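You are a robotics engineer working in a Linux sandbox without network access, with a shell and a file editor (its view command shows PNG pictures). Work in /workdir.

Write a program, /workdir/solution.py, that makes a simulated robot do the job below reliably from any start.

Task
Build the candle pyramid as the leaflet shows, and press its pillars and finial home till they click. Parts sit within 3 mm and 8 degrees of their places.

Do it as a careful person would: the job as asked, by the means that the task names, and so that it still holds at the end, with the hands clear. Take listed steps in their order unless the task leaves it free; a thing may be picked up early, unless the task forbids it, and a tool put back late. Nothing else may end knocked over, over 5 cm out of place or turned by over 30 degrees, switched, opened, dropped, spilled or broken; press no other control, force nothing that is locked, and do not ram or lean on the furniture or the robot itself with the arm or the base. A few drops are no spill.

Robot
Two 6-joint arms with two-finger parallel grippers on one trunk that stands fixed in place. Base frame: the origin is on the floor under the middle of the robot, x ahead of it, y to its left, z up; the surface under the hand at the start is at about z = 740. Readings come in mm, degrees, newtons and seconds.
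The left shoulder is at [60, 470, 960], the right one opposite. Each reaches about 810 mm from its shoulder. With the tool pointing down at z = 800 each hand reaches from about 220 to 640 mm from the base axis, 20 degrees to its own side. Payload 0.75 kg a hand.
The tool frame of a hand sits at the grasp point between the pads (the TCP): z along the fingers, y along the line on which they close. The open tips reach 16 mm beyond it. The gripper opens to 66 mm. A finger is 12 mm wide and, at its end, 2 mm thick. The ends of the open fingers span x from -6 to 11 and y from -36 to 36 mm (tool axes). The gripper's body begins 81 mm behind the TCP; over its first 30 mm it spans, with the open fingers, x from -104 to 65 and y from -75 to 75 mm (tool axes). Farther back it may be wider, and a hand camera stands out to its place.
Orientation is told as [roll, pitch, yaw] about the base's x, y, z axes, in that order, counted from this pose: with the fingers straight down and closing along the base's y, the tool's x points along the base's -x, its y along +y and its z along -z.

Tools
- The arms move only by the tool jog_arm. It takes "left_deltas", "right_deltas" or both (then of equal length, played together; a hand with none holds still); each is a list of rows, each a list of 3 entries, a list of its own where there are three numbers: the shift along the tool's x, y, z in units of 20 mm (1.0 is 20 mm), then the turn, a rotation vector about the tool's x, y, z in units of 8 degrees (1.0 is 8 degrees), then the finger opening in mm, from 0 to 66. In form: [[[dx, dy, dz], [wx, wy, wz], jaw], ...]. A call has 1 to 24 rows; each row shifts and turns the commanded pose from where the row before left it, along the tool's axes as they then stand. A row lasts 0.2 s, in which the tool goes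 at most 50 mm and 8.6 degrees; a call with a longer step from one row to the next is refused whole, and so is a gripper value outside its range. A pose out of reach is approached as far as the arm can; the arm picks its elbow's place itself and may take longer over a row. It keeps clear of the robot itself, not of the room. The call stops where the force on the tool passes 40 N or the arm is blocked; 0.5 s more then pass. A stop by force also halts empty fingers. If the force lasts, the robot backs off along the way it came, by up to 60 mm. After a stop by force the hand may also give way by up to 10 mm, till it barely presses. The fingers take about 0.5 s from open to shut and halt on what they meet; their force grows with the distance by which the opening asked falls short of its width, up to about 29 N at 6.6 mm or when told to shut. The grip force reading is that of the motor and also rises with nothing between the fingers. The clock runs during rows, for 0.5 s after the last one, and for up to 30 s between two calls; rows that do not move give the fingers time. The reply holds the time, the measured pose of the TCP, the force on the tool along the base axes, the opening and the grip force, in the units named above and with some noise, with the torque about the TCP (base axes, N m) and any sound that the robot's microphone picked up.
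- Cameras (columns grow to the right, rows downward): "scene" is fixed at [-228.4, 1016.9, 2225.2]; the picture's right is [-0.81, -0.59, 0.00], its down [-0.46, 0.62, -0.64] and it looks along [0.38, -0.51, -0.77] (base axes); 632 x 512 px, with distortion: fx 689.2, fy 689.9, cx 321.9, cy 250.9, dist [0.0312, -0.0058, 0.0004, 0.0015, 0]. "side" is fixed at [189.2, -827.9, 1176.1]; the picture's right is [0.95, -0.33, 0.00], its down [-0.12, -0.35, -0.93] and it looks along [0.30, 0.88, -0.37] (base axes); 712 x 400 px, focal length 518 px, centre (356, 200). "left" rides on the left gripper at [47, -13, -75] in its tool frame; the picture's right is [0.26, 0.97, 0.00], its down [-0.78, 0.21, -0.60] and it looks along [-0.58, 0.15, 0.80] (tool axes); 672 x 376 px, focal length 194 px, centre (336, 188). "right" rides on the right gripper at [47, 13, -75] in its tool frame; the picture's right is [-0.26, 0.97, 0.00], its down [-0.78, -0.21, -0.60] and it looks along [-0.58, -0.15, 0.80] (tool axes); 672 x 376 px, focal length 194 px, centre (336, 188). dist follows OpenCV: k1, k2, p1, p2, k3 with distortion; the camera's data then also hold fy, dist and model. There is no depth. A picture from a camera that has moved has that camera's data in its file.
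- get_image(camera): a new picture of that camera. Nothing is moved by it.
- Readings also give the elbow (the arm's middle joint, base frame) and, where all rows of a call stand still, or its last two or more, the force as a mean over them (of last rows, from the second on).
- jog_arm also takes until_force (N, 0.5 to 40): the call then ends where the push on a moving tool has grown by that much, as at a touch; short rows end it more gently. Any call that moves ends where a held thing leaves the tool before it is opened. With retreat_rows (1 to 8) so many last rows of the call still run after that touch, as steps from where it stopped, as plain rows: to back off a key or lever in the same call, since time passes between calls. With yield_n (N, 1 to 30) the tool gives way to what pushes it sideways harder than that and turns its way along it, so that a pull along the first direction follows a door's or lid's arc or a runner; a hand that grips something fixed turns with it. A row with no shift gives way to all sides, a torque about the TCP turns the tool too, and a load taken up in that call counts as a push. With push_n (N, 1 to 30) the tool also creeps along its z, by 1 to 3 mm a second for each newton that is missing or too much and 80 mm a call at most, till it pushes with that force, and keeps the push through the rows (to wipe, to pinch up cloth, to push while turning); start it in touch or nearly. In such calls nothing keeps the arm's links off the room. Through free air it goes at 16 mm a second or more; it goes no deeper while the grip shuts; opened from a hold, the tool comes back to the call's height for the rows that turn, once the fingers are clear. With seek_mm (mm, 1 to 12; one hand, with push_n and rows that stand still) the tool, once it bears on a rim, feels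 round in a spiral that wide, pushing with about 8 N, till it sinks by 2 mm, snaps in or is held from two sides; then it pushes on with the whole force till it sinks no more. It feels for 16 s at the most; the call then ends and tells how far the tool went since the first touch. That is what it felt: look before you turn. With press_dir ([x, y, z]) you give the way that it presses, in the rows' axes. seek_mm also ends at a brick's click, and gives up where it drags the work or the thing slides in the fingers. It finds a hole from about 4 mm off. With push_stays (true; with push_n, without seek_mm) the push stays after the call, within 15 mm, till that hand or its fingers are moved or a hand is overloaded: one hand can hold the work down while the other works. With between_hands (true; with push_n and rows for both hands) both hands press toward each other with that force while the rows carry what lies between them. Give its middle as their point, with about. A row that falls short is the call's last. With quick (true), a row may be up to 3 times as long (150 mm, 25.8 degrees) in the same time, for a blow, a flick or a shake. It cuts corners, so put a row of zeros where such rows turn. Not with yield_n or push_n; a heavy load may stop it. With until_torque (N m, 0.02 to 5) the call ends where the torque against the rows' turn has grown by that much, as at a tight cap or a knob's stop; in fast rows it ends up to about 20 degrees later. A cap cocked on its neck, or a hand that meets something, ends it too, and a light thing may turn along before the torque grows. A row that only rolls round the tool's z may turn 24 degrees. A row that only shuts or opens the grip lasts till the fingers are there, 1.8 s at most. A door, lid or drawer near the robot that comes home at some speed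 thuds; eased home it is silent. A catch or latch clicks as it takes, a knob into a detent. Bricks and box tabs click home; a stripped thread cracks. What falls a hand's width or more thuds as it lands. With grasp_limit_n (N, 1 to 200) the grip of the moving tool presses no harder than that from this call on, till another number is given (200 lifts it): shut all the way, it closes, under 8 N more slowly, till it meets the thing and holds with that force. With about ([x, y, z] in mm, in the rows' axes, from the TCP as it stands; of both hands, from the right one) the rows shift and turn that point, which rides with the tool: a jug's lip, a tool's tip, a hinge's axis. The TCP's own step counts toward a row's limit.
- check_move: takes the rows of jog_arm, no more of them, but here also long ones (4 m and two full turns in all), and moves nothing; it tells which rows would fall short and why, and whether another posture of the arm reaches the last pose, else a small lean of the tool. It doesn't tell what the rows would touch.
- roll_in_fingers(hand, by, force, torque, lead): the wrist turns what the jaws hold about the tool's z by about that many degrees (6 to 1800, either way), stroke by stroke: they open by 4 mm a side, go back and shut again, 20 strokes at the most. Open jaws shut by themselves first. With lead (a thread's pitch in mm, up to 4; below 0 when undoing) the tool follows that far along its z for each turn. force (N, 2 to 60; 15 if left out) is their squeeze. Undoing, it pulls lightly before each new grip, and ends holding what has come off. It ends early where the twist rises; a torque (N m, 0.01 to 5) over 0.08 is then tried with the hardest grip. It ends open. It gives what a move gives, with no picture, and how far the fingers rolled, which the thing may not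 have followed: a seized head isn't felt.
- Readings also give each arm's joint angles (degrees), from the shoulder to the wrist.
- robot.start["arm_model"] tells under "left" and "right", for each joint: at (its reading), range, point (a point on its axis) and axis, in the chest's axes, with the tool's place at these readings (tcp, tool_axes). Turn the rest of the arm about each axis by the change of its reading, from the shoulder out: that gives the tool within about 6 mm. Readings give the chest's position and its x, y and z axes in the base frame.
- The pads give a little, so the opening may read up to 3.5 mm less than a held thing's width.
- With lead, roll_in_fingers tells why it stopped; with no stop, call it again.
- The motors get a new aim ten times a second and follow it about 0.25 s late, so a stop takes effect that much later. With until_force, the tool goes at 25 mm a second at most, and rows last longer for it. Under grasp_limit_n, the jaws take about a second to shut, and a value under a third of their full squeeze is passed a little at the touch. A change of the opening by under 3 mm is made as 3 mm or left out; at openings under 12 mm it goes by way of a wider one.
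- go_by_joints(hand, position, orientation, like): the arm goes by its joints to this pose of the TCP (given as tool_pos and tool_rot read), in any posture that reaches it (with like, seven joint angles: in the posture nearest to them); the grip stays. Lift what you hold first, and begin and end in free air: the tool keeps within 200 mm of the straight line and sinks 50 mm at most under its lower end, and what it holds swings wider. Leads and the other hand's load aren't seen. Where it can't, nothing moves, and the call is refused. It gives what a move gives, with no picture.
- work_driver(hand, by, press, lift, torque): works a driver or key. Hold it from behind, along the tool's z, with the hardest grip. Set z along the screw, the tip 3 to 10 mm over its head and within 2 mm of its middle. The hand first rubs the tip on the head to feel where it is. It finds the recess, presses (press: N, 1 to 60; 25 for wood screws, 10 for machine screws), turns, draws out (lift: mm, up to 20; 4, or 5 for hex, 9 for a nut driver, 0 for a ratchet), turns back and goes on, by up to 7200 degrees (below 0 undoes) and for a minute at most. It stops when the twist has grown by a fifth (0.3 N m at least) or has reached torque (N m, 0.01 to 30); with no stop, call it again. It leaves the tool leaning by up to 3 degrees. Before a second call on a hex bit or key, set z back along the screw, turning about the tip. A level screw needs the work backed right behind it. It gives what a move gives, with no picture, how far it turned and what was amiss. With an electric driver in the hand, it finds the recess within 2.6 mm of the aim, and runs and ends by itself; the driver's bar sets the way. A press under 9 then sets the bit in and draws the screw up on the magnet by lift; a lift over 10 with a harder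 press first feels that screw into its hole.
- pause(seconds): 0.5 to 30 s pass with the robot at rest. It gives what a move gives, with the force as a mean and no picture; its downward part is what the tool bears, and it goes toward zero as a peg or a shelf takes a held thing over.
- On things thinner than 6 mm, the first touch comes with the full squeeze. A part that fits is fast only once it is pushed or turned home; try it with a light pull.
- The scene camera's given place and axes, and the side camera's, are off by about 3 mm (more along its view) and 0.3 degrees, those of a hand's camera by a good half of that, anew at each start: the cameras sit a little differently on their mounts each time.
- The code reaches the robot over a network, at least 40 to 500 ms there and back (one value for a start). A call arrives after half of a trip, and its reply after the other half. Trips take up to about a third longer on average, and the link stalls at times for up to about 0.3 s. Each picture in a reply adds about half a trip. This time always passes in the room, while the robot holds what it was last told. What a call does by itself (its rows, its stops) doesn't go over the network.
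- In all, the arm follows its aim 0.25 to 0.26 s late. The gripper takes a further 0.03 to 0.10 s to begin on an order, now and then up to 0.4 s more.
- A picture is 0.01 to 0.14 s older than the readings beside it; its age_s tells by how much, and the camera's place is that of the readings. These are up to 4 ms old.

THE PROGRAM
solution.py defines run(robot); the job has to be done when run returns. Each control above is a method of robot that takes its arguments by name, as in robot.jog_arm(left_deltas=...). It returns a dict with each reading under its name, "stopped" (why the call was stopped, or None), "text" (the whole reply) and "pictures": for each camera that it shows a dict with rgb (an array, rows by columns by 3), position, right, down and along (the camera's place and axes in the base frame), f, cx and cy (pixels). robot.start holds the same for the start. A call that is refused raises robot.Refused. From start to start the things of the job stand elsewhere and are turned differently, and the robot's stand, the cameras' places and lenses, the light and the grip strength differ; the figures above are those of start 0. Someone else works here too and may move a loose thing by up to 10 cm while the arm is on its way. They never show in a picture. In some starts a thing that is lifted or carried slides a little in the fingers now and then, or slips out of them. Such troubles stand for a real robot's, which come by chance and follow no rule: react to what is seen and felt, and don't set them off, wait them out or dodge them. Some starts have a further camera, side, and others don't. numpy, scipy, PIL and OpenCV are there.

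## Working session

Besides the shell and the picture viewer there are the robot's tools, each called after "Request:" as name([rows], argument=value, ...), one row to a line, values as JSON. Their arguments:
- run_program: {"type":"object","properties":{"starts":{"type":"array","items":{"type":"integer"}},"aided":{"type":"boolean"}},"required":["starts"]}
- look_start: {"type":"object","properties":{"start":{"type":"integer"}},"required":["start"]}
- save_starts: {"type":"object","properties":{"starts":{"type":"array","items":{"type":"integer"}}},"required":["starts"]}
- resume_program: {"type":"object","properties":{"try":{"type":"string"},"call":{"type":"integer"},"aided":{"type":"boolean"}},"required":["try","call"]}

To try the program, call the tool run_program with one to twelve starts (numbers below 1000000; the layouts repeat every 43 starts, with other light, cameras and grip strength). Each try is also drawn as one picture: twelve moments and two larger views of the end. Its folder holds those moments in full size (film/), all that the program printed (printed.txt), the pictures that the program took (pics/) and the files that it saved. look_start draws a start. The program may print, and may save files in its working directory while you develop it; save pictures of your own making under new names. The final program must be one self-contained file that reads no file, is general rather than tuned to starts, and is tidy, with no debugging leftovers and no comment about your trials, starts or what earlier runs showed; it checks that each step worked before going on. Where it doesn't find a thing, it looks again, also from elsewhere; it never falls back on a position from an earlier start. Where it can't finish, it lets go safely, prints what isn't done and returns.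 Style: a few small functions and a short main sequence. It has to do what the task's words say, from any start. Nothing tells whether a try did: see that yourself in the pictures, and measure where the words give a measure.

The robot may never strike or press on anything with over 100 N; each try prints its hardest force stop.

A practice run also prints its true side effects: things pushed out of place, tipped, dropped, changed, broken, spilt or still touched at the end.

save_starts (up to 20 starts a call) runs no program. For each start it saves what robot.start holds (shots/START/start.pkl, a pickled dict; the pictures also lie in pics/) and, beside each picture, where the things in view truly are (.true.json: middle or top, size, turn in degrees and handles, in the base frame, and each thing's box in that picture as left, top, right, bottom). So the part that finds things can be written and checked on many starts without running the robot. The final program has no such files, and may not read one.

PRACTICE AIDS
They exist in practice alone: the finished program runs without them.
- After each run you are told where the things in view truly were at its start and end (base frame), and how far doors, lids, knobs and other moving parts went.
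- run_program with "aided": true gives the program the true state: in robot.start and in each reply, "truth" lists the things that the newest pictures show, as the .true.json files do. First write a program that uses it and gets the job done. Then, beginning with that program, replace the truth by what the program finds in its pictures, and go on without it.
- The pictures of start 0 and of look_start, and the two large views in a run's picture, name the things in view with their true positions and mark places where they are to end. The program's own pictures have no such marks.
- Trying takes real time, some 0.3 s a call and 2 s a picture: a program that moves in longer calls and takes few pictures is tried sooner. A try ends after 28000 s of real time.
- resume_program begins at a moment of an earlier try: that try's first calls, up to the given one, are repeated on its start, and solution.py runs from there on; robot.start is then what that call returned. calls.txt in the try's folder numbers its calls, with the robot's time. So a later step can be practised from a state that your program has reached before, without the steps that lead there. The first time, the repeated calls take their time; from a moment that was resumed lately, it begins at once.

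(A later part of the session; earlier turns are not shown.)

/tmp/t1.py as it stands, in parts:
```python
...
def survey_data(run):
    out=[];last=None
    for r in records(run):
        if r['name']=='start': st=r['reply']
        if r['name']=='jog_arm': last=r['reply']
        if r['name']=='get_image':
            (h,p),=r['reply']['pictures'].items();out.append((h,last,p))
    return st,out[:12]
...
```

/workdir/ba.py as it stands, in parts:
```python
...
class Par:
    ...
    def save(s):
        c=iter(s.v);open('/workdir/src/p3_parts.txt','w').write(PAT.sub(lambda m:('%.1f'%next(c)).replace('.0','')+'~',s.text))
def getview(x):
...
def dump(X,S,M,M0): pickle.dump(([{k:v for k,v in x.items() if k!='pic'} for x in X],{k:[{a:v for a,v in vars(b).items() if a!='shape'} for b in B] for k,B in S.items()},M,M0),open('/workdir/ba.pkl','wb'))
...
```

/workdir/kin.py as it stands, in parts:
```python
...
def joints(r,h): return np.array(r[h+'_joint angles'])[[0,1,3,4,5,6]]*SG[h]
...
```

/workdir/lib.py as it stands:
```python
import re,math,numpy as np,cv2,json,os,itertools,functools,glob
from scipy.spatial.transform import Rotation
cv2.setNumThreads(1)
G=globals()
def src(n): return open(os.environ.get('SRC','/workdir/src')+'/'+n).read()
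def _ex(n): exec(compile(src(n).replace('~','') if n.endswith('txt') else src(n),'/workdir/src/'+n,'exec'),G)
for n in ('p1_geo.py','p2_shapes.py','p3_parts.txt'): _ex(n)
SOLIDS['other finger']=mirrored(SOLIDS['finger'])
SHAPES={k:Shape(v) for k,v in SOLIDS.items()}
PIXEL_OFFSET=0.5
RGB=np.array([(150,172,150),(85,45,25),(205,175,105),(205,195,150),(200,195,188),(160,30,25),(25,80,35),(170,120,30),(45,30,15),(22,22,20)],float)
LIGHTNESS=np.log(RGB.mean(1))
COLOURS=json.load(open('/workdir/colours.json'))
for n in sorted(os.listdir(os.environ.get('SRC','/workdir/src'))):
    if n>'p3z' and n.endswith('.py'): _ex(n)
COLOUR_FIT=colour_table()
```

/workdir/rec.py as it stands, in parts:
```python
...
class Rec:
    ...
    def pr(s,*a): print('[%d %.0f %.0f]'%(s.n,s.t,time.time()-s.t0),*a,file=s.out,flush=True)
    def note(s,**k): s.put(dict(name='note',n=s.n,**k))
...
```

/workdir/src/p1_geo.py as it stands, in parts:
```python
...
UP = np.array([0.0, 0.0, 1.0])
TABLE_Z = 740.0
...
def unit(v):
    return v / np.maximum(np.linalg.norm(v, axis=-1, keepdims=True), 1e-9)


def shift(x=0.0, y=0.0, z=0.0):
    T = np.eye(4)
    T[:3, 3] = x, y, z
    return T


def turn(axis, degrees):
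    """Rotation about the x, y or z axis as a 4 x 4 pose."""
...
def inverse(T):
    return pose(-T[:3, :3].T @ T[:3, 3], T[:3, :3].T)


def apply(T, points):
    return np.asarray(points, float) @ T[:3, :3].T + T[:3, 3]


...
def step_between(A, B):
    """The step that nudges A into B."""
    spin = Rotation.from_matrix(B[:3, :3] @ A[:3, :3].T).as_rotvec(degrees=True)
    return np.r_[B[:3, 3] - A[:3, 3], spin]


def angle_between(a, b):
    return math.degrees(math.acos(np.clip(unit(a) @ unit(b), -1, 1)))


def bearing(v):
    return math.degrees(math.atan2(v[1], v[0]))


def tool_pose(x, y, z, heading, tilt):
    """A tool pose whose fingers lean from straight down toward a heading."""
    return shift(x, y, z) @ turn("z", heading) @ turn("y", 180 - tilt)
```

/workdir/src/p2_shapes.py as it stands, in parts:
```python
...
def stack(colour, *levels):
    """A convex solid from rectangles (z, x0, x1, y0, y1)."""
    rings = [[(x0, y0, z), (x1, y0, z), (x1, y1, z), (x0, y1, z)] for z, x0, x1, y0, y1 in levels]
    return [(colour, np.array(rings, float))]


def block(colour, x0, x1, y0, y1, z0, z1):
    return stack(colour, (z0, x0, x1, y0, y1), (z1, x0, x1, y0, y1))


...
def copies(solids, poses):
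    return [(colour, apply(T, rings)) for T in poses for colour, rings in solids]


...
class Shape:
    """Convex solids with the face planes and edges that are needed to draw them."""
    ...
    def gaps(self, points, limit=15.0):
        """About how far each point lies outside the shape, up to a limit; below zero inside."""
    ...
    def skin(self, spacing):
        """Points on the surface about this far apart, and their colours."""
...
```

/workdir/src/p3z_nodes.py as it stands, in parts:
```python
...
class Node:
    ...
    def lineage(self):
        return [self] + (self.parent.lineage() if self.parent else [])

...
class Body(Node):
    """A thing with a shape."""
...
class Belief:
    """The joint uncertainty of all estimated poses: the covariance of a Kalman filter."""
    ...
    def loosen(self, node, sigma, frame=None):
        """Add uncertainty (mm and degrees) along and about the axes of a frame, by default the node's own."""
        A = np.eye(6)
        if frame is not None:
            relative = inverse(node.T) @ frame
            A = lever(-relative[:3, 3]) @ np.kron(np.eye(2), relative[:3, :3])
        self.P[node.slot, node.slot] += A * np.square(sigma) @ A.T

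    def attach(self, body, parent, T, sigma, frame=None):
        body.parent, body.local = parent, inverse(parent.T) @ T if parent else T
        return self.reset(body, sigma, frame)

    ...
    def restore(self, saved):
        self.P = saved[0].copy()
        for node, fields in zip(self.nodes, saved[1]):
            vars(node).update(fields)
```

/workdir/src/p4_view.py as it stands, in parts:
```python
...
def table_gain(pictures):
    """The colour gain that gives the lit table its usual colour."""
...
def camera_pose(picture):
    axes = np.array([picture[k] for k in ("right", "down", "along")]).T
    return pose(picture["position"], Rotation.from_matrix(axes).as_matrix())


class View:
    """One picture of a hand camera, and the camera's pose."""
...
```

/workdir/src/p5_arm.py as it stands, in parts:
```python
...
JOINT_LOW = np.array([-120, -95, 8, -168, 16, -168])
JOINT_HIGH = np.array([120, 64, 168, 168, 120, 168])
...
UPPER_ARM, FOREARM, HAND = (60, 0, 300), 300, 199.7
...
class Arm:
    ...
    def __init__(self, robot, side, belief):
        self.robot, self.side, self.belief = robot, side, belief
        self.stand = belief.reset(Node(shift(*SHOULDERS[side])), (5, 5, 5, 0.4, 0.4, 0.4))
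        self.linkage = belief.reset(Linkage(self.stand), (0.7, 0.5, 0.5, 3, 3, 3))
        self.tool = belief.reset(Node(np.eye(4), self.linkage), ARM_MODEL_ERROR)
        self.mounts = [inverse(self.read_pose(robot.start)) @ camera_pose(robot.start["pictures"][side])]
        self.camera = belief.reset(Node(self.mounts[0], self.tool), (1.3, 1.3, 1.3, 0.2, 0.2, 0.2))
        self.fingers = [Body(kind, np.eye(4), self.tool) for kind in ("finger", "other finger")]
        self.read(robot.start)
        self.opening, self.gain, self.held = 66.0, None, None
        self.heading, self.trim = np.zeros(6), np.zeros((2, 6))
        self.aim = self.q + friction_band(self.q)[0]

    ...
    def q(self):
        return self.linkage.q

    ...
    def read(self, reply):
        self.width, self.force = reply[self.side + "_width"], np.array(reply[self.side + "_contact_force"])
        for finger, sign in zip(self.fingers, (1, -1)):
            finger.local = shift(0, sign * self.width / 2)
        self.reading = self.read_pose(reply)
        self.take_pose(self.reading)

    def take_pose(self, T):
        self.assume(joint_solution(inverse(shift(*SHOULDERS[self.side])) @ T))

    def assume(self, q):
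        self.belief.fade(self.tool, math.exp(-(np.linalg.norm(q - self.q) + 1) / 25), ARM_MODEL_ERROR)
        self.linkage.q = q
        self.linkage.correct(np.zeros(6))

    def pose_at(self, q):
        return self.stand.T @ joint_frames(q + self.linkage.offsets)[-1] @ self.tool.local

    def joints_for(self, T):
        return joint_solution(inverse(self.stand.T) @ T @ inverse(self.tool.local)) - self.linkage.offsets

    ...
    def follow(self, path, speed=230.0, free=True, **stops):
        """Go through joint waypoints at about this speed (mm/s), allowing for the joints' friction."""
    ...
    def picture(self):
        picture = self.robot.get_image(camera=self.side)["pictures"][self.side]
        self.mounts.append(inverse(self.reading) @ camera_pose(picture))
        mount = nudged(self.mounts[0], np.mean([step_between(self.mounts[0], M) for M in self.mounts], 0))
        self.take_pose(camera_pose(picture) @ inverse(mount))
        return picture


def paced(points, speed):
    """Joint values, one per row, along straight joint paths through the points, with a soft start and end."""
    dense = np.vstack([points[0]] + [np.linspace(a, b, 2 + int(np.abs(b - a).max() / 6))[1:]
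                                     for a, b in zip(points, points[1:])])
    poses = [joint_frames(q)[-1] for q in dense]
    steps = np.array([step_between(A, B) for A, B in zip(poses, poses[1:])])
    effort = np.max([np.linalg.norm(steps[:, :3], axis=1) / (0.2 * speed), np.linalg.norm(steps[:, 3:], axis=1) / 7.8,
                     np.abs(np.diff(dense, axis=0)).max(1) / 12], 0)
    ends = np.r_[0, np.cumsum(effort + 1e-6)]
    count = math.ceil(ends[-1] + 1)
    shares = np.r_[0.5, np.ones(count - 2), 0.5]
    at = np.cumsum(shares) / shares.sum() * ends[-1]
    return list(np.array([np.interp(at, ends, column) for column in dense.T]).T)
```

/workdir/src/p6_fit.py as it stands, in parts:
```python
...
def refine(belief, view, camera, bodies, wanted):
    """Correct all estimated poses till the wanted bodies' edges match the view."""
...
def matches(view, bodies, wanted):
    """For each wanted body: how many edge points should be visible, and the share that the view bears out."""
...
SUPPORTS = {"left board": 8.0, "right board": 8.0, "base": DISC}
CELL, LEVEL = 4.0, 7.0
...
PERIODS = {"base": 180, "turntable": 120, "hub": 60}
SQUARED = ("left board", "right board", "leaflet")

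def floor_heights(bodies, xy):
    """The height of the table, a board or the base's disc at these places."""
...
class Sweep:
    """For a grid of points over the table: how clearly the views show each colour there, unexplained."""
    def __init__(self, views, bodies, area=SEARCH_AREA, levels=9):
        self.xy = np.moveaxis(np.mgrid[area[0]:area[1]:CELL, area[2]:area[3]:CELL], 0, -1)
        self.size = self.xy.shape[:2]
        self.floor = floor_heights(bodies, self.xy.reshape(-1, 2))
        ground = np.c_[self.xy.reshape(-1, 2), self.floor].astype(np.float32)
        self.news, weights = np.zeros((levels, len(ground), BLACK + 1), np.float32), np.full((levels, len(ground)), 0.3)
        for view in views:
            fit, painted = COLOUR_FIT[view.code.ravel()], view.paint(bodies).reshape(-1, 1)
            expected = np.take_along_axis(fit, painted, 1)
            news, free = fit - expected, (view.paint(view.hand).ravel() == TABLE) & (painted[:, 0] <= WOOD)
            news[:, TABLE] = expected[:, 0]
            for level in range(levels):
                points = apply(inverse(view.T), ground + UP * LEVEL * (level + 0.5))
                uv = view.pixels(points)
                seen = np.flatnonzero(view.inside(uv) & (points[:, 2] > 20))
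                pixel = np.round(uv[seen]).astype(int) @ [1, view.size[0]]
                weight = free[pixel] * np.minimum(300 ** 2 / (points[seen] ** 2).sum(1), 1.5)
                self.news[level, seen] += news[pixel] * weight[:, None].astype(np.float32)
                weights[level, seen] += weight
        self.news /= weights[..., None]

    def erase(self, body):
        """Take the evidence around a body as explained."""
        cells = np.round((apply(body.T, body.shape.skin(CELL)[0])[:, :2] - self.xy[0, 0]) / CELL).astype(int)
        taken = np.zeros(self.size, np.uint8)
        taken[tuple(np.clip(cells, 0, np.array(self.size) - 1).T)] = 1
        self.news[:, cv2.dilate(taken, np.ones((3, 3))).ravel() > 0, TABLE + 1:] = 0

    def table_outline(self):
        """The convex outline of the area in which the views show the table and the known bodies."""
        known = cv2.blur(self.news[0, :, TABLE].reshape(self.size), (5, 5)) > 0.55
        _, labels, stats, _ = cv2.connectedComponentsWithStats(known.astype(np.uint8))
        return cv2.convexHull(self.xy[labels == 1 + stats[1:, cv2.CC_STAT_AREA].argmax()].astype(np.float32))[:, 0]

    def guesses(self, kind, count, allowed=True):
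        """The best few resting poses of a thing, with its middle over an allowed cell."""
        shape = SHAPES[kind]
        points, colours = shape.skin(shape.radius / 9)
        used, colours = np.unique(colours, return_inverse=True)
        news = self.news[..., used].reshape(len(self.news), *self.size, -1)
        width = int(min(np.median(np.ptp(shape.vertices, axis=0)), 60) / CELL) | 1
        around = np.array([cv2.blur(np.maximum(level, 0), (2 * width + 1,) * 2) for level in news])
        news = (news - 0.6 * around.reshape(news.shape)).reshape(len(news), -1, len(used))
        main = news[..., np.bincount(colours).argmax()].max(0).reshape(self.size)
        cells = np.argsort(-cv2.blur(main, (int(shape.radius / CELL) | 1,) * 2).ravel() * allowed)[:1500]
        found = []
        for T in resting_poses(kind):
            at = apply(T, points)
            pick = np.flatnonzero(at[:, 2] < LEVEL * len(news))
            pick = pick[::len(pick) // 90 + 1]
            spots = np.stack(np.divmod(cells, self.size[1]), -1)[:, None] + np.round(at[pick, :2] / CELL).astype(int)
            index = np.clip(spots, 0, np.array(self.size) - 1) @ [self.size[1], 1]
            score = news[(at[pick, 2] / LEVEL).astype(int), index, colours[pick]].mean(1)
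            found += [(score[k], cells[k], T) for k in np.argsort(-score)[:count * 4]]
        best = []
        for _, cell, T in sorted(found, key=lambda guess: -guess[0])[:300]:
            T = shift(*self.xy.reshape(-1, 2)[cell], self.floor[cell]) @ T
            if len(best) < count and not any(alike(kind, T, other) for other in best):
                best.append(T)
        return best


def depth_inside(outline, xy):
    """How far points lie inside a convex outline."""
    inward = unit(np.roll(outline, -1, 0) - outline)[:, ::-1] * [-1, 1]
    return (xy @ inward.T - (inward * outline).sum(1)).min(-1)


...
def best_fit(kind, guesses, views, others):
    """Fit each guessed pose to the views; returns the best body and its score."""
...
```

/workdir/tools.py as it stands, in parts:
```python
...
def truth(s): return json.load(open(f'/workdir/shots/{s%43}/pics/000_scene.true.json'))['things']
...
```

View /workdir/v/a.png

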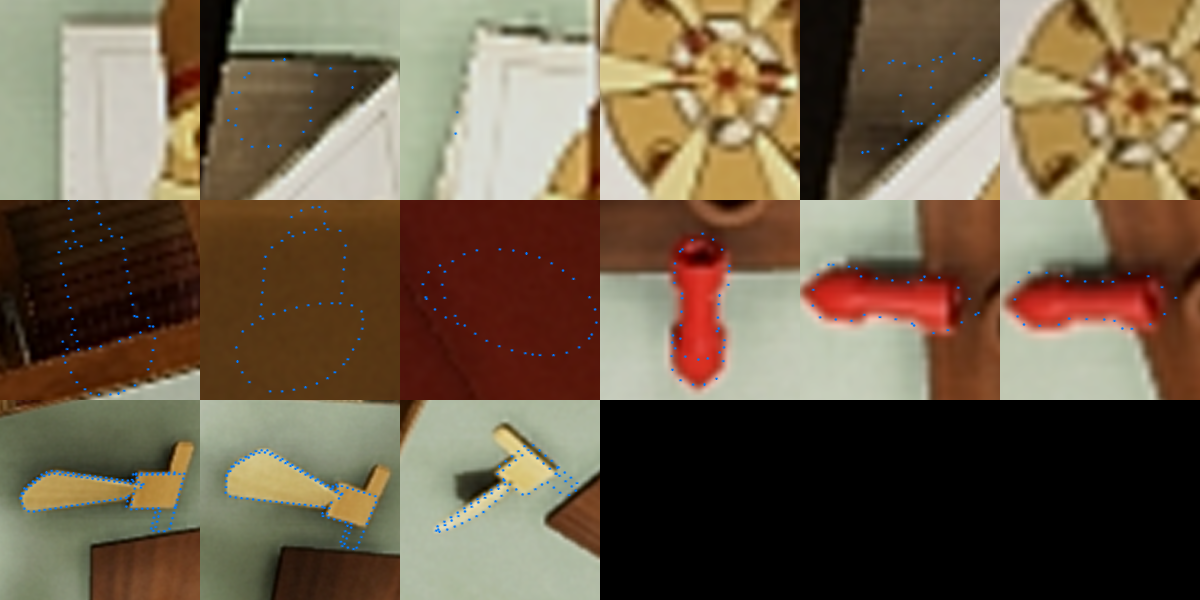

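```bash
cd /workdir; python3 - <<'E'
s=open('src/p6_fit.py').read()
s=s.replace('''        cells = np.argsort(-cv2.blur(main, (int(shape.radius / CELL) | 1,) * 2).ravel() * allowed)[:1500]
''','''        cells = np.argsort(-cv2.blur(main, (int(shape.radius / CELL) | 1,) * 2).ravel() - 10 * self.allowed.ravel())[:1500]
''')
s=s.replace('''    def guesses(self, kind, count, allowed=True):''','''    def guesses(self, kind, count):''')
s=s.replace('''        self.size = self.xy.shape[:2]
''','''        self.size = self.xy.shape[:2]
        self.allowed = np.ones(self.size, bool)
''')
s=s.replace('''    def erase(self, body):
        """Take the evidence around a body as explained."""
        cells = np.round((apply(body.T, body.shape.skin(CELL)[0])[:, :2] - self.xy[0, 0]) / CELL).astype(int)
        taken = np.zeros(self.size, np.uint8)
        taken[tuple(np.clip(cells, 0, np.array(self.size) - 1).T)] = 1
        self.news[:, cv2.dilate(taken, np.ones((3, 3))).ravel() > 0, TABLE + 1:] = 0
''','''    def erase(self, body):
        """Take the evidence around a body as explained."""
        cells = np.round((apply(body.T, body.shape.skin(CELL)[0])[:, :2] - self.xy[0, 0]) / CELL).astype(int)
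        taken = np.zeros(self.size, np.uint8)
        taken[tuple(np.clip(cells, 0, np.array(self.size) - 1).T)] = 1
        self.news[:, cv2.dilate(taken, np.ones((3, 3))).ravel() > 0, TABLE + 1:] = 0

    def locate(self, kind, views, others):
        """The thing of this kind that the views bear out, or None."""
        tried = []
        for count in (4, 12):
            guesses = self.guesses(kind, count)[len(tried):]
            tried += guesses
            body, score = best_fit(kind, guesses, views, others)
            if score > 0.3 and kind in TWINS:
                twin = best_fit(kind, [body.T @ TWINS[kind]], views, others)
                body, score = max((body, score), twin, key=lambda fit: fit[1])
            if score > GOOD_FIT:
                self.erase(body)
                return body
        return None
''')
s=s.replace('''SQUARED =''','''TWINS = {"vane": shift(0, 0, 19) @ turn("x", 180), "finial": shift(0, 0, 44) @ turn("x", 180),
         "candle": shift(0, 0, 67) @ turn("x", 180), "pillar": shift(0, 0, 127) @ turn("x", 180)}
GOOD_FIT = 0.45
SQUARED =''')
open('src/p6_fit.py','w').write(s)

s=open('src/p5_arm.py').read()
s=s.replace('''        self.opening, self.gain, self.held = 66.0, None, None
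''','''        self.opening, self.gain, self.held = 66.0, 1.0, None
''')
s=s.replace('''        self.take_pose(camera_pose(picture) @ inverse(mount))
        return picture
''','''        self.take_pose(camera_pose(picture) @ inverse(mount))
        return picture

    def view(self, picture, q):
        """The view of a picture that was taken at these joints."""
        view = View(picture, self.gain)
        view.arm, view.q = self, q
        return self.place(view)

    def place(self, view):
        """Give a view the pose that is now believed for it, with the fingers and what they hold."""
        now = self.tool.T
        then = self.pose_at(view.q) @ inverse(now)
        view.T = then @ self.camera.T
        view.hand = [Body(body.kind, then @ body.T) for body in self.fingers + [self.held] if body]
        return view
''')
open('src/p5_arm.py','w').write(s)

s=open('src/p3_parts.txt').read()
s=s.replace('''    "finger":''','''    "palm": block(BLACK, -32, 32, -79, 79, -115, -77) + block(BLACK, 20, 69, -40, 40, -115, -68)
    + stack(BLACK, (-138, -80, -66, -29, 29), (-118, -116, -30, -29, 29), (-92, -105, -96, -29, 29))
    + block(BLACK, -70, 0, -29, 29, -140, -105) + block(BLACK, -42, 42, -48, 48, -245, -111),
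    "finger":''')
open('src/p3_parts.txt','w').write(s)
E
cat > src/p7_plan.py <<'E'
# ---------------------------------------------------------------- planning grasps and paths

PLATFORM_EDGE, PLATFORM_TOP = 180.0, 840.0
FULL_TURN = range(0, 360, 15)
CLEAR_ENOUGH = 12.0


@functools.cache
def hand_shape(opening):
    return Shape(SOLIDS["palm"] + copies(SOLIDS["finger"], [shift(0, opening / 2)])
                 + copies(SOLIDS["other finger"], [shift(0, -opening / 2)]))


class Obstacles:
    """The table, the robot's platform and the surfaces of some bodies."""

    def __init__(self, bodies):
        skins = [apply(body.T, body.shape.skin(2.5 + 2.5 * (body.shape.radius // 100))[0]) for body in bodies]
        self.points = np.vstack([np.zeros((0, 3)), *skins]).astype(np.float32)
        self.supports = [Body(body.kind, body.T) for body in bodies if body.kind in SUPPORTS]

    def distance(self, shape, T):
        """How far a shape at this pose is from the bodies, up to a limit."""
        middle = apply(T, shape.middle).astype(np.float32)
        near = self.points[np.einsum("ij,ij->i", self.points - middle, self.points - middle) < (shape.radius + 25) ** 2]
        return shape.gaps(apply(inverse(T), near), 25).min(initial=25)

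    def clearance(self, shape, T):
        """How far a shape at this pose is from everything, up to a limit."""
        corners = apply(T, shape.vertices)
        floor = (corners[:, 2] - floor_heights(self.supports, corners[:, :2])).min()
        platform = np.maximum(corners[:, 0] - PLATFORM_EDGE, corners[:, 2] - PLATFORM_TOP).min()
        return min(self.distance(shape, T), floor, platform - 10)


def strain(q):
    """The cost of postures: it grows toward the ends of the joints' ranges and is infinite beyond them."""
    room = np.minimum(q - JOINT_LOW, JOINT_HIGH - q)
    upper, fore = np.radians(q[..., 1]), np.radians(q[..., 1] + q[..., 2])
    reach = UPPER_ARM[0] * np.cos(upper) + UPPER_ARM[2] * np.sin(upper) + FOREARM * np.sin(fore)
    cost = (np.maximum(1 - room / [10, 10, 30, 40, 22, 40], 0) ** 2).sum(-1) * 2 + np.maximum(220 - reach, 0) / 20
    cost += (q[..., 3] / 150) ** 2 + (q[..., 5] / 200) ** 2
    return np.where((room > 0).all(-1) & (reach > 150), cost, np.inf)


def tightness(clearance):
    """The cost of passing things this closely."""
    return np.inf if clearance < 0.8 else 6 / clearance - 0.5 if clearance < CLEAR_ENOUGH else 0.0


def cheapest(costs, extra, bound=np.inf, tries=60):
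    """The lowest cost and its index, where the slow extra cost is only worked out while it can matter."""
    best = (bound, None)
    for k in np.argsort(costs)[:tries]:
        if not costs[k] < best[0]:
            break
        best = min(best, (costs[k] + extra(k), k), key=lambda option: option[0])
    return best if best[1] is not None else (np.inf, None)


class Grip:
    """A way to hold a part: the tool's pose in the part's frame, the width there and a cost."""

    def __init__(self, place, lean, width, cost=0.0, depth=7.0):
        self.T = place @ turn("y", 180 - lean) @ shift(0, 0, -depth)
        self.width, self.cost, self.depth = width, cost, depth
        self.opening = min(round(width + 14), 66)


def round_grips(*holds):
    """Grips from all leans at (height, width, cost) on a round part; the camera should see its foot."""
    return [Grip(shift(0, 0, z), lean, width, cost + abs(lean - 28) / 40, depth)
            for z, width, cost in holds for depth in (7, 12) for lean in range(-64, 69, 4)]


def vane_grips():
    faces = [Grip(shift(x, 0, 11) @ turn("z", flip), lean, 5, abs(abs(lean) - 15) / 40 + abs(x - 8) / 10, 8)
             for x in (8, 16) for flip in (0, 180) for lean in range(-48, 49, 6)]
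    edges = [Grip(shift(17, side * y, 9.2) @ turn("x", -90 * side) @ turn("z", flip), lean, 18.3, 2 + y / 3, 14)
             for side in (1, -1) for flip in (0, 180) for y in (0, 1.5) for lean in range(-42, 43, 6)]
    return faces + edges


GRIPS = {
    "base": [Grip(shift(0, 0, 25), lean, 21.4, abs(lean - 20) / 40, 10) for lean in range(0, 46, 3)],
    "turntable": round_grips((35, 15.2, 0)),
    "fir": round_grips((34, 18.2, 0), (21, 22, 0.5)),
    "toadstool": round_grips((34, 24, 0.3), (22, 16, 0)),
    "snowman": round_grips((20, 22, 0.2), (36, 16.5, 0.2)),
    "candle": round_grips((52, 13.8, 0), (40, 13.8, 0.3)),
    "pillar": round_grips((103, 16, 0)),
    "spindle": round_grips((130, 7.4, 0.3), (114, 14.4, 0)),
    "yoke": [Grip(shift(x, 0, 5.5), lean, 16, abs(lean - 20) / 40, 10) for x in (-22, 22) for lean in range(-44, 45, 4)],
    "hub": round_grips((11, 54.2, 0)),
    "vane": vane_grips(),
    "finial": round_grips((32.5, 14.8, 0), (19, 10.2, 0.3)),
}
SYMMETRY = {kind: np.array([turn("z", yaw) for yaw in {"vane": [0], "yoke": [0, 180]}.get(kind, FULL_TURN)]) for kind in GRIPS}
BACK_OFF, LIFT = 35.0, 32.0


def exits(T):
    """Where the tool stands before it closes in on a pose, and after it has lifted a part from there."""
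    return T @ shift(0, 0, -BACK_OFF), shift(0, 0, LIFT) @ T


def visit_strain(arm, T):
    return np.max([strain(arm.joints_for(pose)) for pose in (T, *exits(T))], 0)


def visit_tightness(grip, part, at, T, obstacles):
    """The cost of reaching a part that stands at a pose with the tool at T, and of lifting it out."""
    before, above = exits(T)
    opened, shut = hand_shape(grip.opening), hand_shape(round(grip.width))
    least = opened.gaps(apply(inverse(T) @ at, part.shape.skin(2.5)[0])).min() + 4
    for shape, stop in ((opened, T), (opened, T @ shift(0, 0, -BACK_OFF / 2)), (opened, before), (shut, above)):
        if least > 0.8:
            least = min(least, obstacles.clearance(shape, stop))
    return tightness(least)


def plan_transfer(arms, part, seats, obstacles, grips=None):
    """The best arm, grip (as the tool's pose in the part's frame) and end pose for taking a part to a seat."""
    grips, turns = grips or GRIPS[part.kind], SYMMETRY[part.kind]
    ends = np.concatenate([seat @ turns for seat in seats])
    options = []
    for arm, grip in itertools.product(arms, grips):
        picks, places = part.T @ turns @ grip.T, ends @ grip.T
        options.append((arm, grip, picks, places, visit_strain(arm, picks), visit_strain(arm, places)))
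    chosen = {}

    def extra(k):
        arm, grip, picks, places, pick_costs, place_costs = options[k]
        pick_cost, i = cheapest(pick_costs, lambda i: visit_tightness(grip, part, part.T, picks[i], obstacles))
        if i is None:
            return np.inf
        place_cost, j = cheapest(place_costs, lambda j: visit_tightness(grip, part, ends[j], places[j], obstacles))
        if j is not None:
            chosen[k] = arm, grip, turns[i] @ grip.T, ends[j] @ inverse(turns[i])
        return pick_cost + place_cost - pick_costs.min() - place_costs.min()
    cost, k = cheapest([option[1].cost + option[4].min() + option[5].min() for option in options], extra, tries=400)
    return (cost, *chosen[k]) if k is not None else None


def raised(arm, q, height):
    """Joints for the tool's pose at q raised by this much, drawn toward the shoulder where it has to be."""
    T = shift(0, 0, height) @ arm.pose_at(q)
    inward = unit((arm.stand.T[:3, 3] - T[:3, 3]) * [1, 1, 0])
    options = [arm.joints_for(shift(*inward * way) @ T) for way in (0, 20, 40, 70, 100, -30)]
    return next((joints for joints in options if np.isfinite(strain(joints))), None)


def path_slack(arm, points, obstacles):
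    """By how much a joint path is clearer of things than it should be: 20 mm, less near its ends."""
    loads = [(hand_shape(round(arm.opening if arm.held is None else arm.width)), np.eye(4))]
    if arm.held:
        loads.append((arm.held.shape, arm.held.local))
    poses = [arm.pose_at(q) for q in [points[0], *paced(points, 70, 4)]]

    def clearance(T):
        return min(obstacles.clearance(shape, T @ offset) for shape, offset in loads)
    ends = [(T[:3, 3], clearance(T) - 2) for T in (poses[0], poses[-1])]
    slack = np.inf
    for k in sorted(range(len(poses)), key=lambda k: k % 4):
        needed = min(20, *(gap + 0.2 * np.linalg.norm(poses[k][:3, 3] - end) for end, gap in ends))
        slack = min(slack, clearance(poses[k]) - needed)
        if slack < -12:
            break
    return slack


def plan_path(arm, goal, obstacles):
    """Joint waypoints to a goal that keep the hand and its load clear of things, or None."""
    heights = (0, 30, 70, 120, 180)
    starts, goals = ([raised(arm, q, height) if height else q for height in heights] for q in (arm.q, goal))
    best = (-6.0, None)
    for i, j in sorted(itertools.product(range(len(heights)), repeat=2), key=sum):
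        if starts[i] is not None and goals[j] is not None:
            path = [starts[i]][:i] + [goals[j]][:j] + [goal]
            best = max(best, (path_slack(arm, [arm.q, *path], obstacles), path), key=lambda option: option[0])
            if best[0] >= 0:
                break
    return best[1]


E
python3 - <<'E'
s=open('/workdir/src/p5_arm.py').read()
s=s.replace("def paced(points, speed):","def paced(points, speed, swing=7.8):").replace("np.linalg.norm(steps[:, 3:], axis=1) / 7.8","np.linalg.norm(steps[:, 3:], axis=1) / swing")
open('/workdir/src/p5_arm.py','w').write(s)
E
```

```text
(no output)
```

```bash
cd /workdir; cat > src/p8_shop.py <<'E'
# ---------------------------------------------------------------- the workshop

LOOSE_KINDS = ["base", "turntable", "hub"] + ["vane"] * 6 + ["fir", "toadstool", "snowman", "finial"]
ON_STANDS = {
    "right board": [("candle", shift(*at)) for at in CANDLE_STANDS] + [("pillar", shift(*at)) for at in PILLAR_STANDS]
    + [("spindle", shift(*SPINDLE_STAND))],
    "left board": [("yoke", shift(0, 0, 8))],
}
SURVEY = [(370, 155, 945, -15, -10), (330, 165, 945, -30, 0), (500, 240, 945, -100, -35),
          (550, 430, 950, -105, -20), (385, 570, 945, -90, 25), (315, 550, 945, -65, 50)]
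PARKED = (300, 500, 990, -20, 10)
FLAT = (10, 10, 0.05, 0.02, 0.02, 3)
SEEN, BORNE_OUT = 18, 0.27


class Trouble(Exception):
    """A step that didn't work out."""


def own_side(arm, x, y, z, heading, tilt):
    """The tool pose that is given for the left arm, mirrored for the right one."""
    sign = 1 if arm.side == "left" else -1
    return tool_pose(x, sign * y, z, sign * heading, tilt)


def laid_flat(T):
    return shift(*T[:2, 3], TABLE_Z) @ turn("z", bearing(T[:3, 0]))


class Workshop:
    """The two arms, and what is known of the things on the table."""

    def __init__(self, robot):
        self.belief = Belief()
        self.arms = [Arm(robot, side, self.belief) for side in ("right", "left")]
        self.things = [Body(kind, np.eye(4)) for kind in LOOSE_KINDS]
        self.missing = list(self.things)
        self.outline = None

    @property
    def bodies(self):
        """The things whose places are known."""
        return [body for body in self.things if not any(link in self.missing for link in body.lineage())]

    def all(self, kind):
        return [body for body in self.things if body.kind == kind]

    def one(self, kind):
        return self.all(kind)[0]

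    def obstacles(self, *without):
        """All known things but these, and what sits on them."""
        return Obstacles([body for body in self.bodies if not any(link in without for link in body.lineage())])

    def settle(self, body, parent, T, sigma, frame=None):
        """Take a thing to be at this pose, on this parent."""
        self.belief.attach(body, parent, T, sigma, frame)
        if body in self.missing:
            self.missing.remove(body)
        if body not in self.things:
            self.things.append(body)
        return body

    def lose(self, body):
        body.local, body.parent = body.T, None
        if body not in self.missing:
            self.missing.append(body)

    def travel(self, arm, T, opening=None):
        """Move a hand to a pose round the known things, after the other one has got out of the way."""
        for other in self.arms:
            if other is not arm and abs(other.tool.T[1, 3]) < 420:
                self.go(other, own_side(other, *PARKED))
        if opening is not None:
            arm.opening = opening
        self.go(arm, T)

    def go(self, arm, T):
        goal = arm.joints_for(T)
        path = plan_path(arm, goal, self.obstacles(arm.held)) if np.isfinite(goal).all() else None
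        if path is None:
            raise Trouble("no free way")
        stopped = arm.follow(path)["stopped"]
        if stopped:
            raise Trouble(stopped)

    def fit(self, view, wanted):
        """Correct the belief by a view of these bodies; returns how well it shows each of them."""
        arm, bodies = view.arm, self.bodies + view.arm.fingers
        refine(self.belief, view, arm.camera, bodies, wanted)
        return matches(view, bodies, wanted)

    def look(self, arm):
        """Take a picture and correct the belief by the things that are where they were thought to be."""
        view = arm.view(arm.picture(), arm.q)
        wanted = [body for body in self.bodies if body.kind != "leaflet"
                  and np.linalg.norm(body.middle - view.T[:3, 3]) < 300 + body.shape.radius] + arm.fingers
        saved = self.belief.save()
        view.scores = self.fit(view, wanted)
        doubted = [body for body, (count, share) in view.scores.items() if count >= SEEN and share < BORNE_OUT]
        if doubted:
            self.belief.restore(saved)
            self.fit(view, [body for body in wanted if body not in doubted])
            view.scores = matches(view, self.bodies + arm.fingers, wanted)
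        dev_look(self, arm, view, doubted)  #dev
        return view

    def confirm(self, view, body, sigma, frame=None):
        """Whether a view shows a body, if need be by letting it have moved within these spreads."""
        count, share = view.scores.get(body, (0, 0.0))
        if count < SEEN or share > 0.42:
            return True
        saved = self.belief.save()
        self.belief.loosen(body, sigma, frame)
        family = [other for other in self.bodies if body in other.lineage()]
        scores = self.fit(view, family)
        log("confirm", body.kind, count, round(share, 2), "->", scores[body][0], round(scores[body][1], 2))  #dev
        if scores[body][1] > max(share + 0.08, 0.36):
            view.scores.update(scores)
            return True
        self.belief.restore(saved)
        return share > BORNE_OUT

    def survey(self):
        """Look over the table with both hands, calibrate the arms and find the things."""
        right, left = self.arms
        left.follow([left.joints_for(own_side(left, 330, 260, 1000, -30, 0))])
        views = []
        for arm in self.arms:
            shots = []
            for stop in SURVEY:
                arm.follow([arm.joints_for(own_side(arm, *stop))])
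                shots.append((arm.picture(), arm.q))
            arm.gain = table_gain([picture for picture, _ in shots])
            views += [arm.view(*shot) for shot in shots]
        for arm in self.arms:
            self.find_board(arm, [view for view in views if view.arm is arm])
        self.outline = Sweep(self.placed(views), self.bodies, (100, 900, -900, 900), 1).table_outline()
        self.search([view for view in views if view.arm is left], (200, 800, -300, 340), ["base"])
        for view in views[::-1]:
            own = self.one(view.arm.side + " board")
            self.refit(view, [body for body in self.bodies if own not in body.lineage()])
        self.find_leaflet(self.placed(views))
        self.find_standing_vanes(views)
        self.search(views)

    def refit(self, view, wanted):
        """Correct the belief by an earlier view."""
        now = view.arm.q
        view.arm.assume(view.q)
        scores = self.fit(view, wanted)
        view.arm.assume(now)
        return scores

    @staticmethod
    def placed(views):
        return [view.arm.place(view) for view in views]

    def find_board(self, arm, views):
        """Find the board on an arm's side, and calibrate the arm on it."""
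        kind = arm.side + " board"
        area = (200, 780, 0, 640) if arm.side == "left" else (200, 780, -660, 0)
        board = Body(kind, np.eye(4))
        stands = [(Body(part, at, board), at) for part, at in ON_STANDS[kind]]
        for body in [board] + [part for part, _ in stands]:
            self.settle(body, body.parent, body.T, (0.4, 0.4, 0.1, 0.7, 0.7, 0.5))
        saved = self.belief.save()
        for T in Sweep(views, [], area, 3).guesses(kind, 4):
            self.belief.restore(saved)
            self.settle(board, None, T, np.multiply(FLAT, (2, 2, 1, 1, 1, 1.7)))
            scores = [self.refit(view, [board] + [part for part, _ in stands] + arm.fingers)[board] for view in views]
            log(kind, [round(share, 2) for _, share in scores])  #dev
            if np.median([share for _, share in scores]) > 0.33:
                return
        raise Trouble(f"the {kind} isn't in sight")

    def find_leaflet(self, views):
        guesses = Sweep(views, self.bodies, (520, 920, -350, 400)).guesses("leaflet", 2)
        leaflet = best_fit("leaflet", guesses, views, self.bodies)[0]
        self.things.append(leaflet)

    def find_standing_vanes(self, views):
        board = self.one("left board")
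        for vane, stand in zip(self.all("vane"), VANE_STANDS):
            found, score = best_fit("vane", [board.T @ stand], views, self.bodies)
            if score > GOOD_FIT and np.abs(step_between(board.T @ stand, found.T)).max() < 6:
                self.settle(vane, board, board.T @ stand, (1, 0.5, 0.3, 2, 2, 2))

    def on_table(self, xy, margin):
        """Whether places lie on the table, in front of the leaflet."""
        free = depth_inside(self.outline, xy) > margin
        for leaflet in self.all("leaflet"):
            x, y = np.moveaxis((xy - leaflet.T[:2, 3]) @ leaflet.T[:2, :2], -1, 0)
            free &= (x < -margin) | (np.abs(y) > 215 + margin)
        return free

    def search(self, views, area=SEARCH_AREA, kinds=None):
        """Look for the missing things in these views."""
        sweep = Sweep(self.placed(views), self.bodies, area)
        for body in [body for body in self.missing if kinds is None or body.kind in kinds]:
            sweep.allowed = self.on_table(sweep.xy, 80 if body.kind == "base" else 0)
            found = sweep.locate(body.kind, views, self.bodies)
            log("found", body.kind, found and found.middle.round(), found and found.T[2, :3].round(2))  #dev
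            if found and body.kind in SUPPORTS:
                self.settle(body, None, laid_flat(found.T), FLAT)
            elif found:
                self.settle(body, None, found.T, (2.5, 2.5, 1, 3, 3, 3), shift(*found.middle))


E
cat >> lib.py <<'E'
DEV=dict(R=None,quiet=False)
def log(*a):
    R=DEV['R']
    if R: R.pr(*a)
    elif not DEV['quiet']: print(*a)
def dev_look(shop,arm,view,doubted):
    R=DEV['R']
    if R:
        R.note(what='look',side=arm.side,T=view.T.copy(),gain=arm.gain,bodies=[(b.kind,b.T.copy(),view.scores.get(b),b is arm.held) for b in shop.bodies+arm.fingers],q=arm.q.copy(),tool=arm.tool.T.copy())
        d=[(b.kind,int(view.scores[b][0]),round(float(view.scores[b][1]),2)) for b in doubted if 'finger' not in b.kind]
        if d: R.pr('   doubted',*d)
np.set_printoptions(precision=2,suppress=True,linewidth=200,legacy='1.25')
E
cat > /tmp/t14.py <<'E'
from t1 import *
import lib
class Replay:
    def __init__(s,run):
        s.start,S=survey_data(run);s.S=list(S);s.first=True
    def jog_arm(s,**k):
        h='left' if 'left_deltas' in k else 'right'
        return s.S[0][1] if s.S[0][0]==h else s.start|dict(stopped=None,text='')
    def get_image(s,camera): return dict(pictures={camera:s.S.pop(0)[2]})
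def shop_of(s,run=None):
    shop=Workshop(Replay(run or f'009_start{s}'));shop.survey();return shop
if __name__=='__main__':
  DEV['quiet']=True
  for s in eval(sys.argv[1]):
    t0=time.time();shop=shop_of(s);o=[]
    for b in shop.bodies:
        if b.parent is None and b.kind in LOOSE_KINDS:
            tr=[x for x in truth(s) if x['name'].endswith(b.kind)];e=min([np.linalg.norm(x['centre'][:2]-b.middle[:2]) for x in tr]+[99])
            o.append('%s e%.0f'%(b.kind[:4],e)+(' %s'%b.T[2,:3].round(2) if b.kind=='vane' else ' t%.0f'%angle_between(b.T[:3,2],UP)))
    print(s,'%.1fs'%(time.time()-t0),[b.kind for b in shop.missing],*o)
    for a in shop.arms:a.robot=None
    pickle.dump(shop,open(f'/tmp/shop{s}.pkl','wb'))
E
cd /tmp; export OMP_NUM_THREADS=1 OPENBLAS_NUM_THREADS=1; python3 t14.py "(35,1,4,5,7,11,18,21,22,37)"
```

```text
35 9.4s [] base e2 t0 turn e2 t0 hub e3 t0 vane e2 [ 0.02 -0.86  0.51] vane e99 [-0.09 -0.84  0.54] vane e2 [-0.12 -0.67  0.73] vane e3 [ 0.04 -0.56  0.83] fir e3 t0 toad e3 t0 snow e3 t0 fini e99 t85
1 6.1s [] base e19 t0 turn e10 t1 hub e15 t0 vane e10 [ 0.06 -0.97  0.24] fir e10 t0 toad e9 t1 snow e9 t1 fini e99 t85
4 8.2s [] base e5 t0 turn e4 t1 hub e3 t0 vane e2 [ 0.01 -0.85  0.52] vane e99 [-0.03 -0.94  0.34] fir e4 t1 toad e5 t0 snow e6 t1 fini e99 t87
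5 7.0s [] base e3 t0 turn e3 t1 hub e4 t16 vane e4 [ 0.14 -0.94  0.31] fir e4 t1 toad e3 t0 snow e4 t0 fini e99 t88
7 6.5s [] base e0 t0 turn e1 t1 hub e1 t0 vane e2 [ 0.01 -0.85  0.53] fir e1 t1 toad e1 t0 snow e1 t1 fini e99 t89
11 7.8s [] base e1 t0 turn e2 t1 hub e3 t15 vane e2 [ 0.17 -0.98  0.02] vane e1 [ 0.16 -0.99  0.02] fir e1 t1 toad e2 t79 snow e2 t1 fini e99 t86
18 7.3s [] base e3 t0 turn e2 t1 hub e4 t0 vane e99 [-0.15 -0.64  0.75] vane e4 [ 0.17 -0.99  0.03] fir e2 t0 toad e2 t2 snow e3 t100 fini e99 t106
21 6.9s [] base e3 t0 turn e2 t1 hub e3 t13 vane e99 [ 0.14 -0.95  0.27] fir e2 t0 toad e2 t1 snow e1 t1 fini e99 t89
22 8.3s [] base e8 t0 turn e8 t0 hub e6 t0 vane e6 [-0.09 -0.71  0.7 ] vane e99 [ 0.16 -0.99  0.03] fir e8 t99 toad e10 t1 snow e8 t1 fini e99 t85
37 6.8s [] base e9 t0 turn e9 t22 hub e9 t2 vane e99 [ 0.24 -0.97  0.06] fir e9 t0 toad e9 t1 snow e9 t2 fini e99 t91
```

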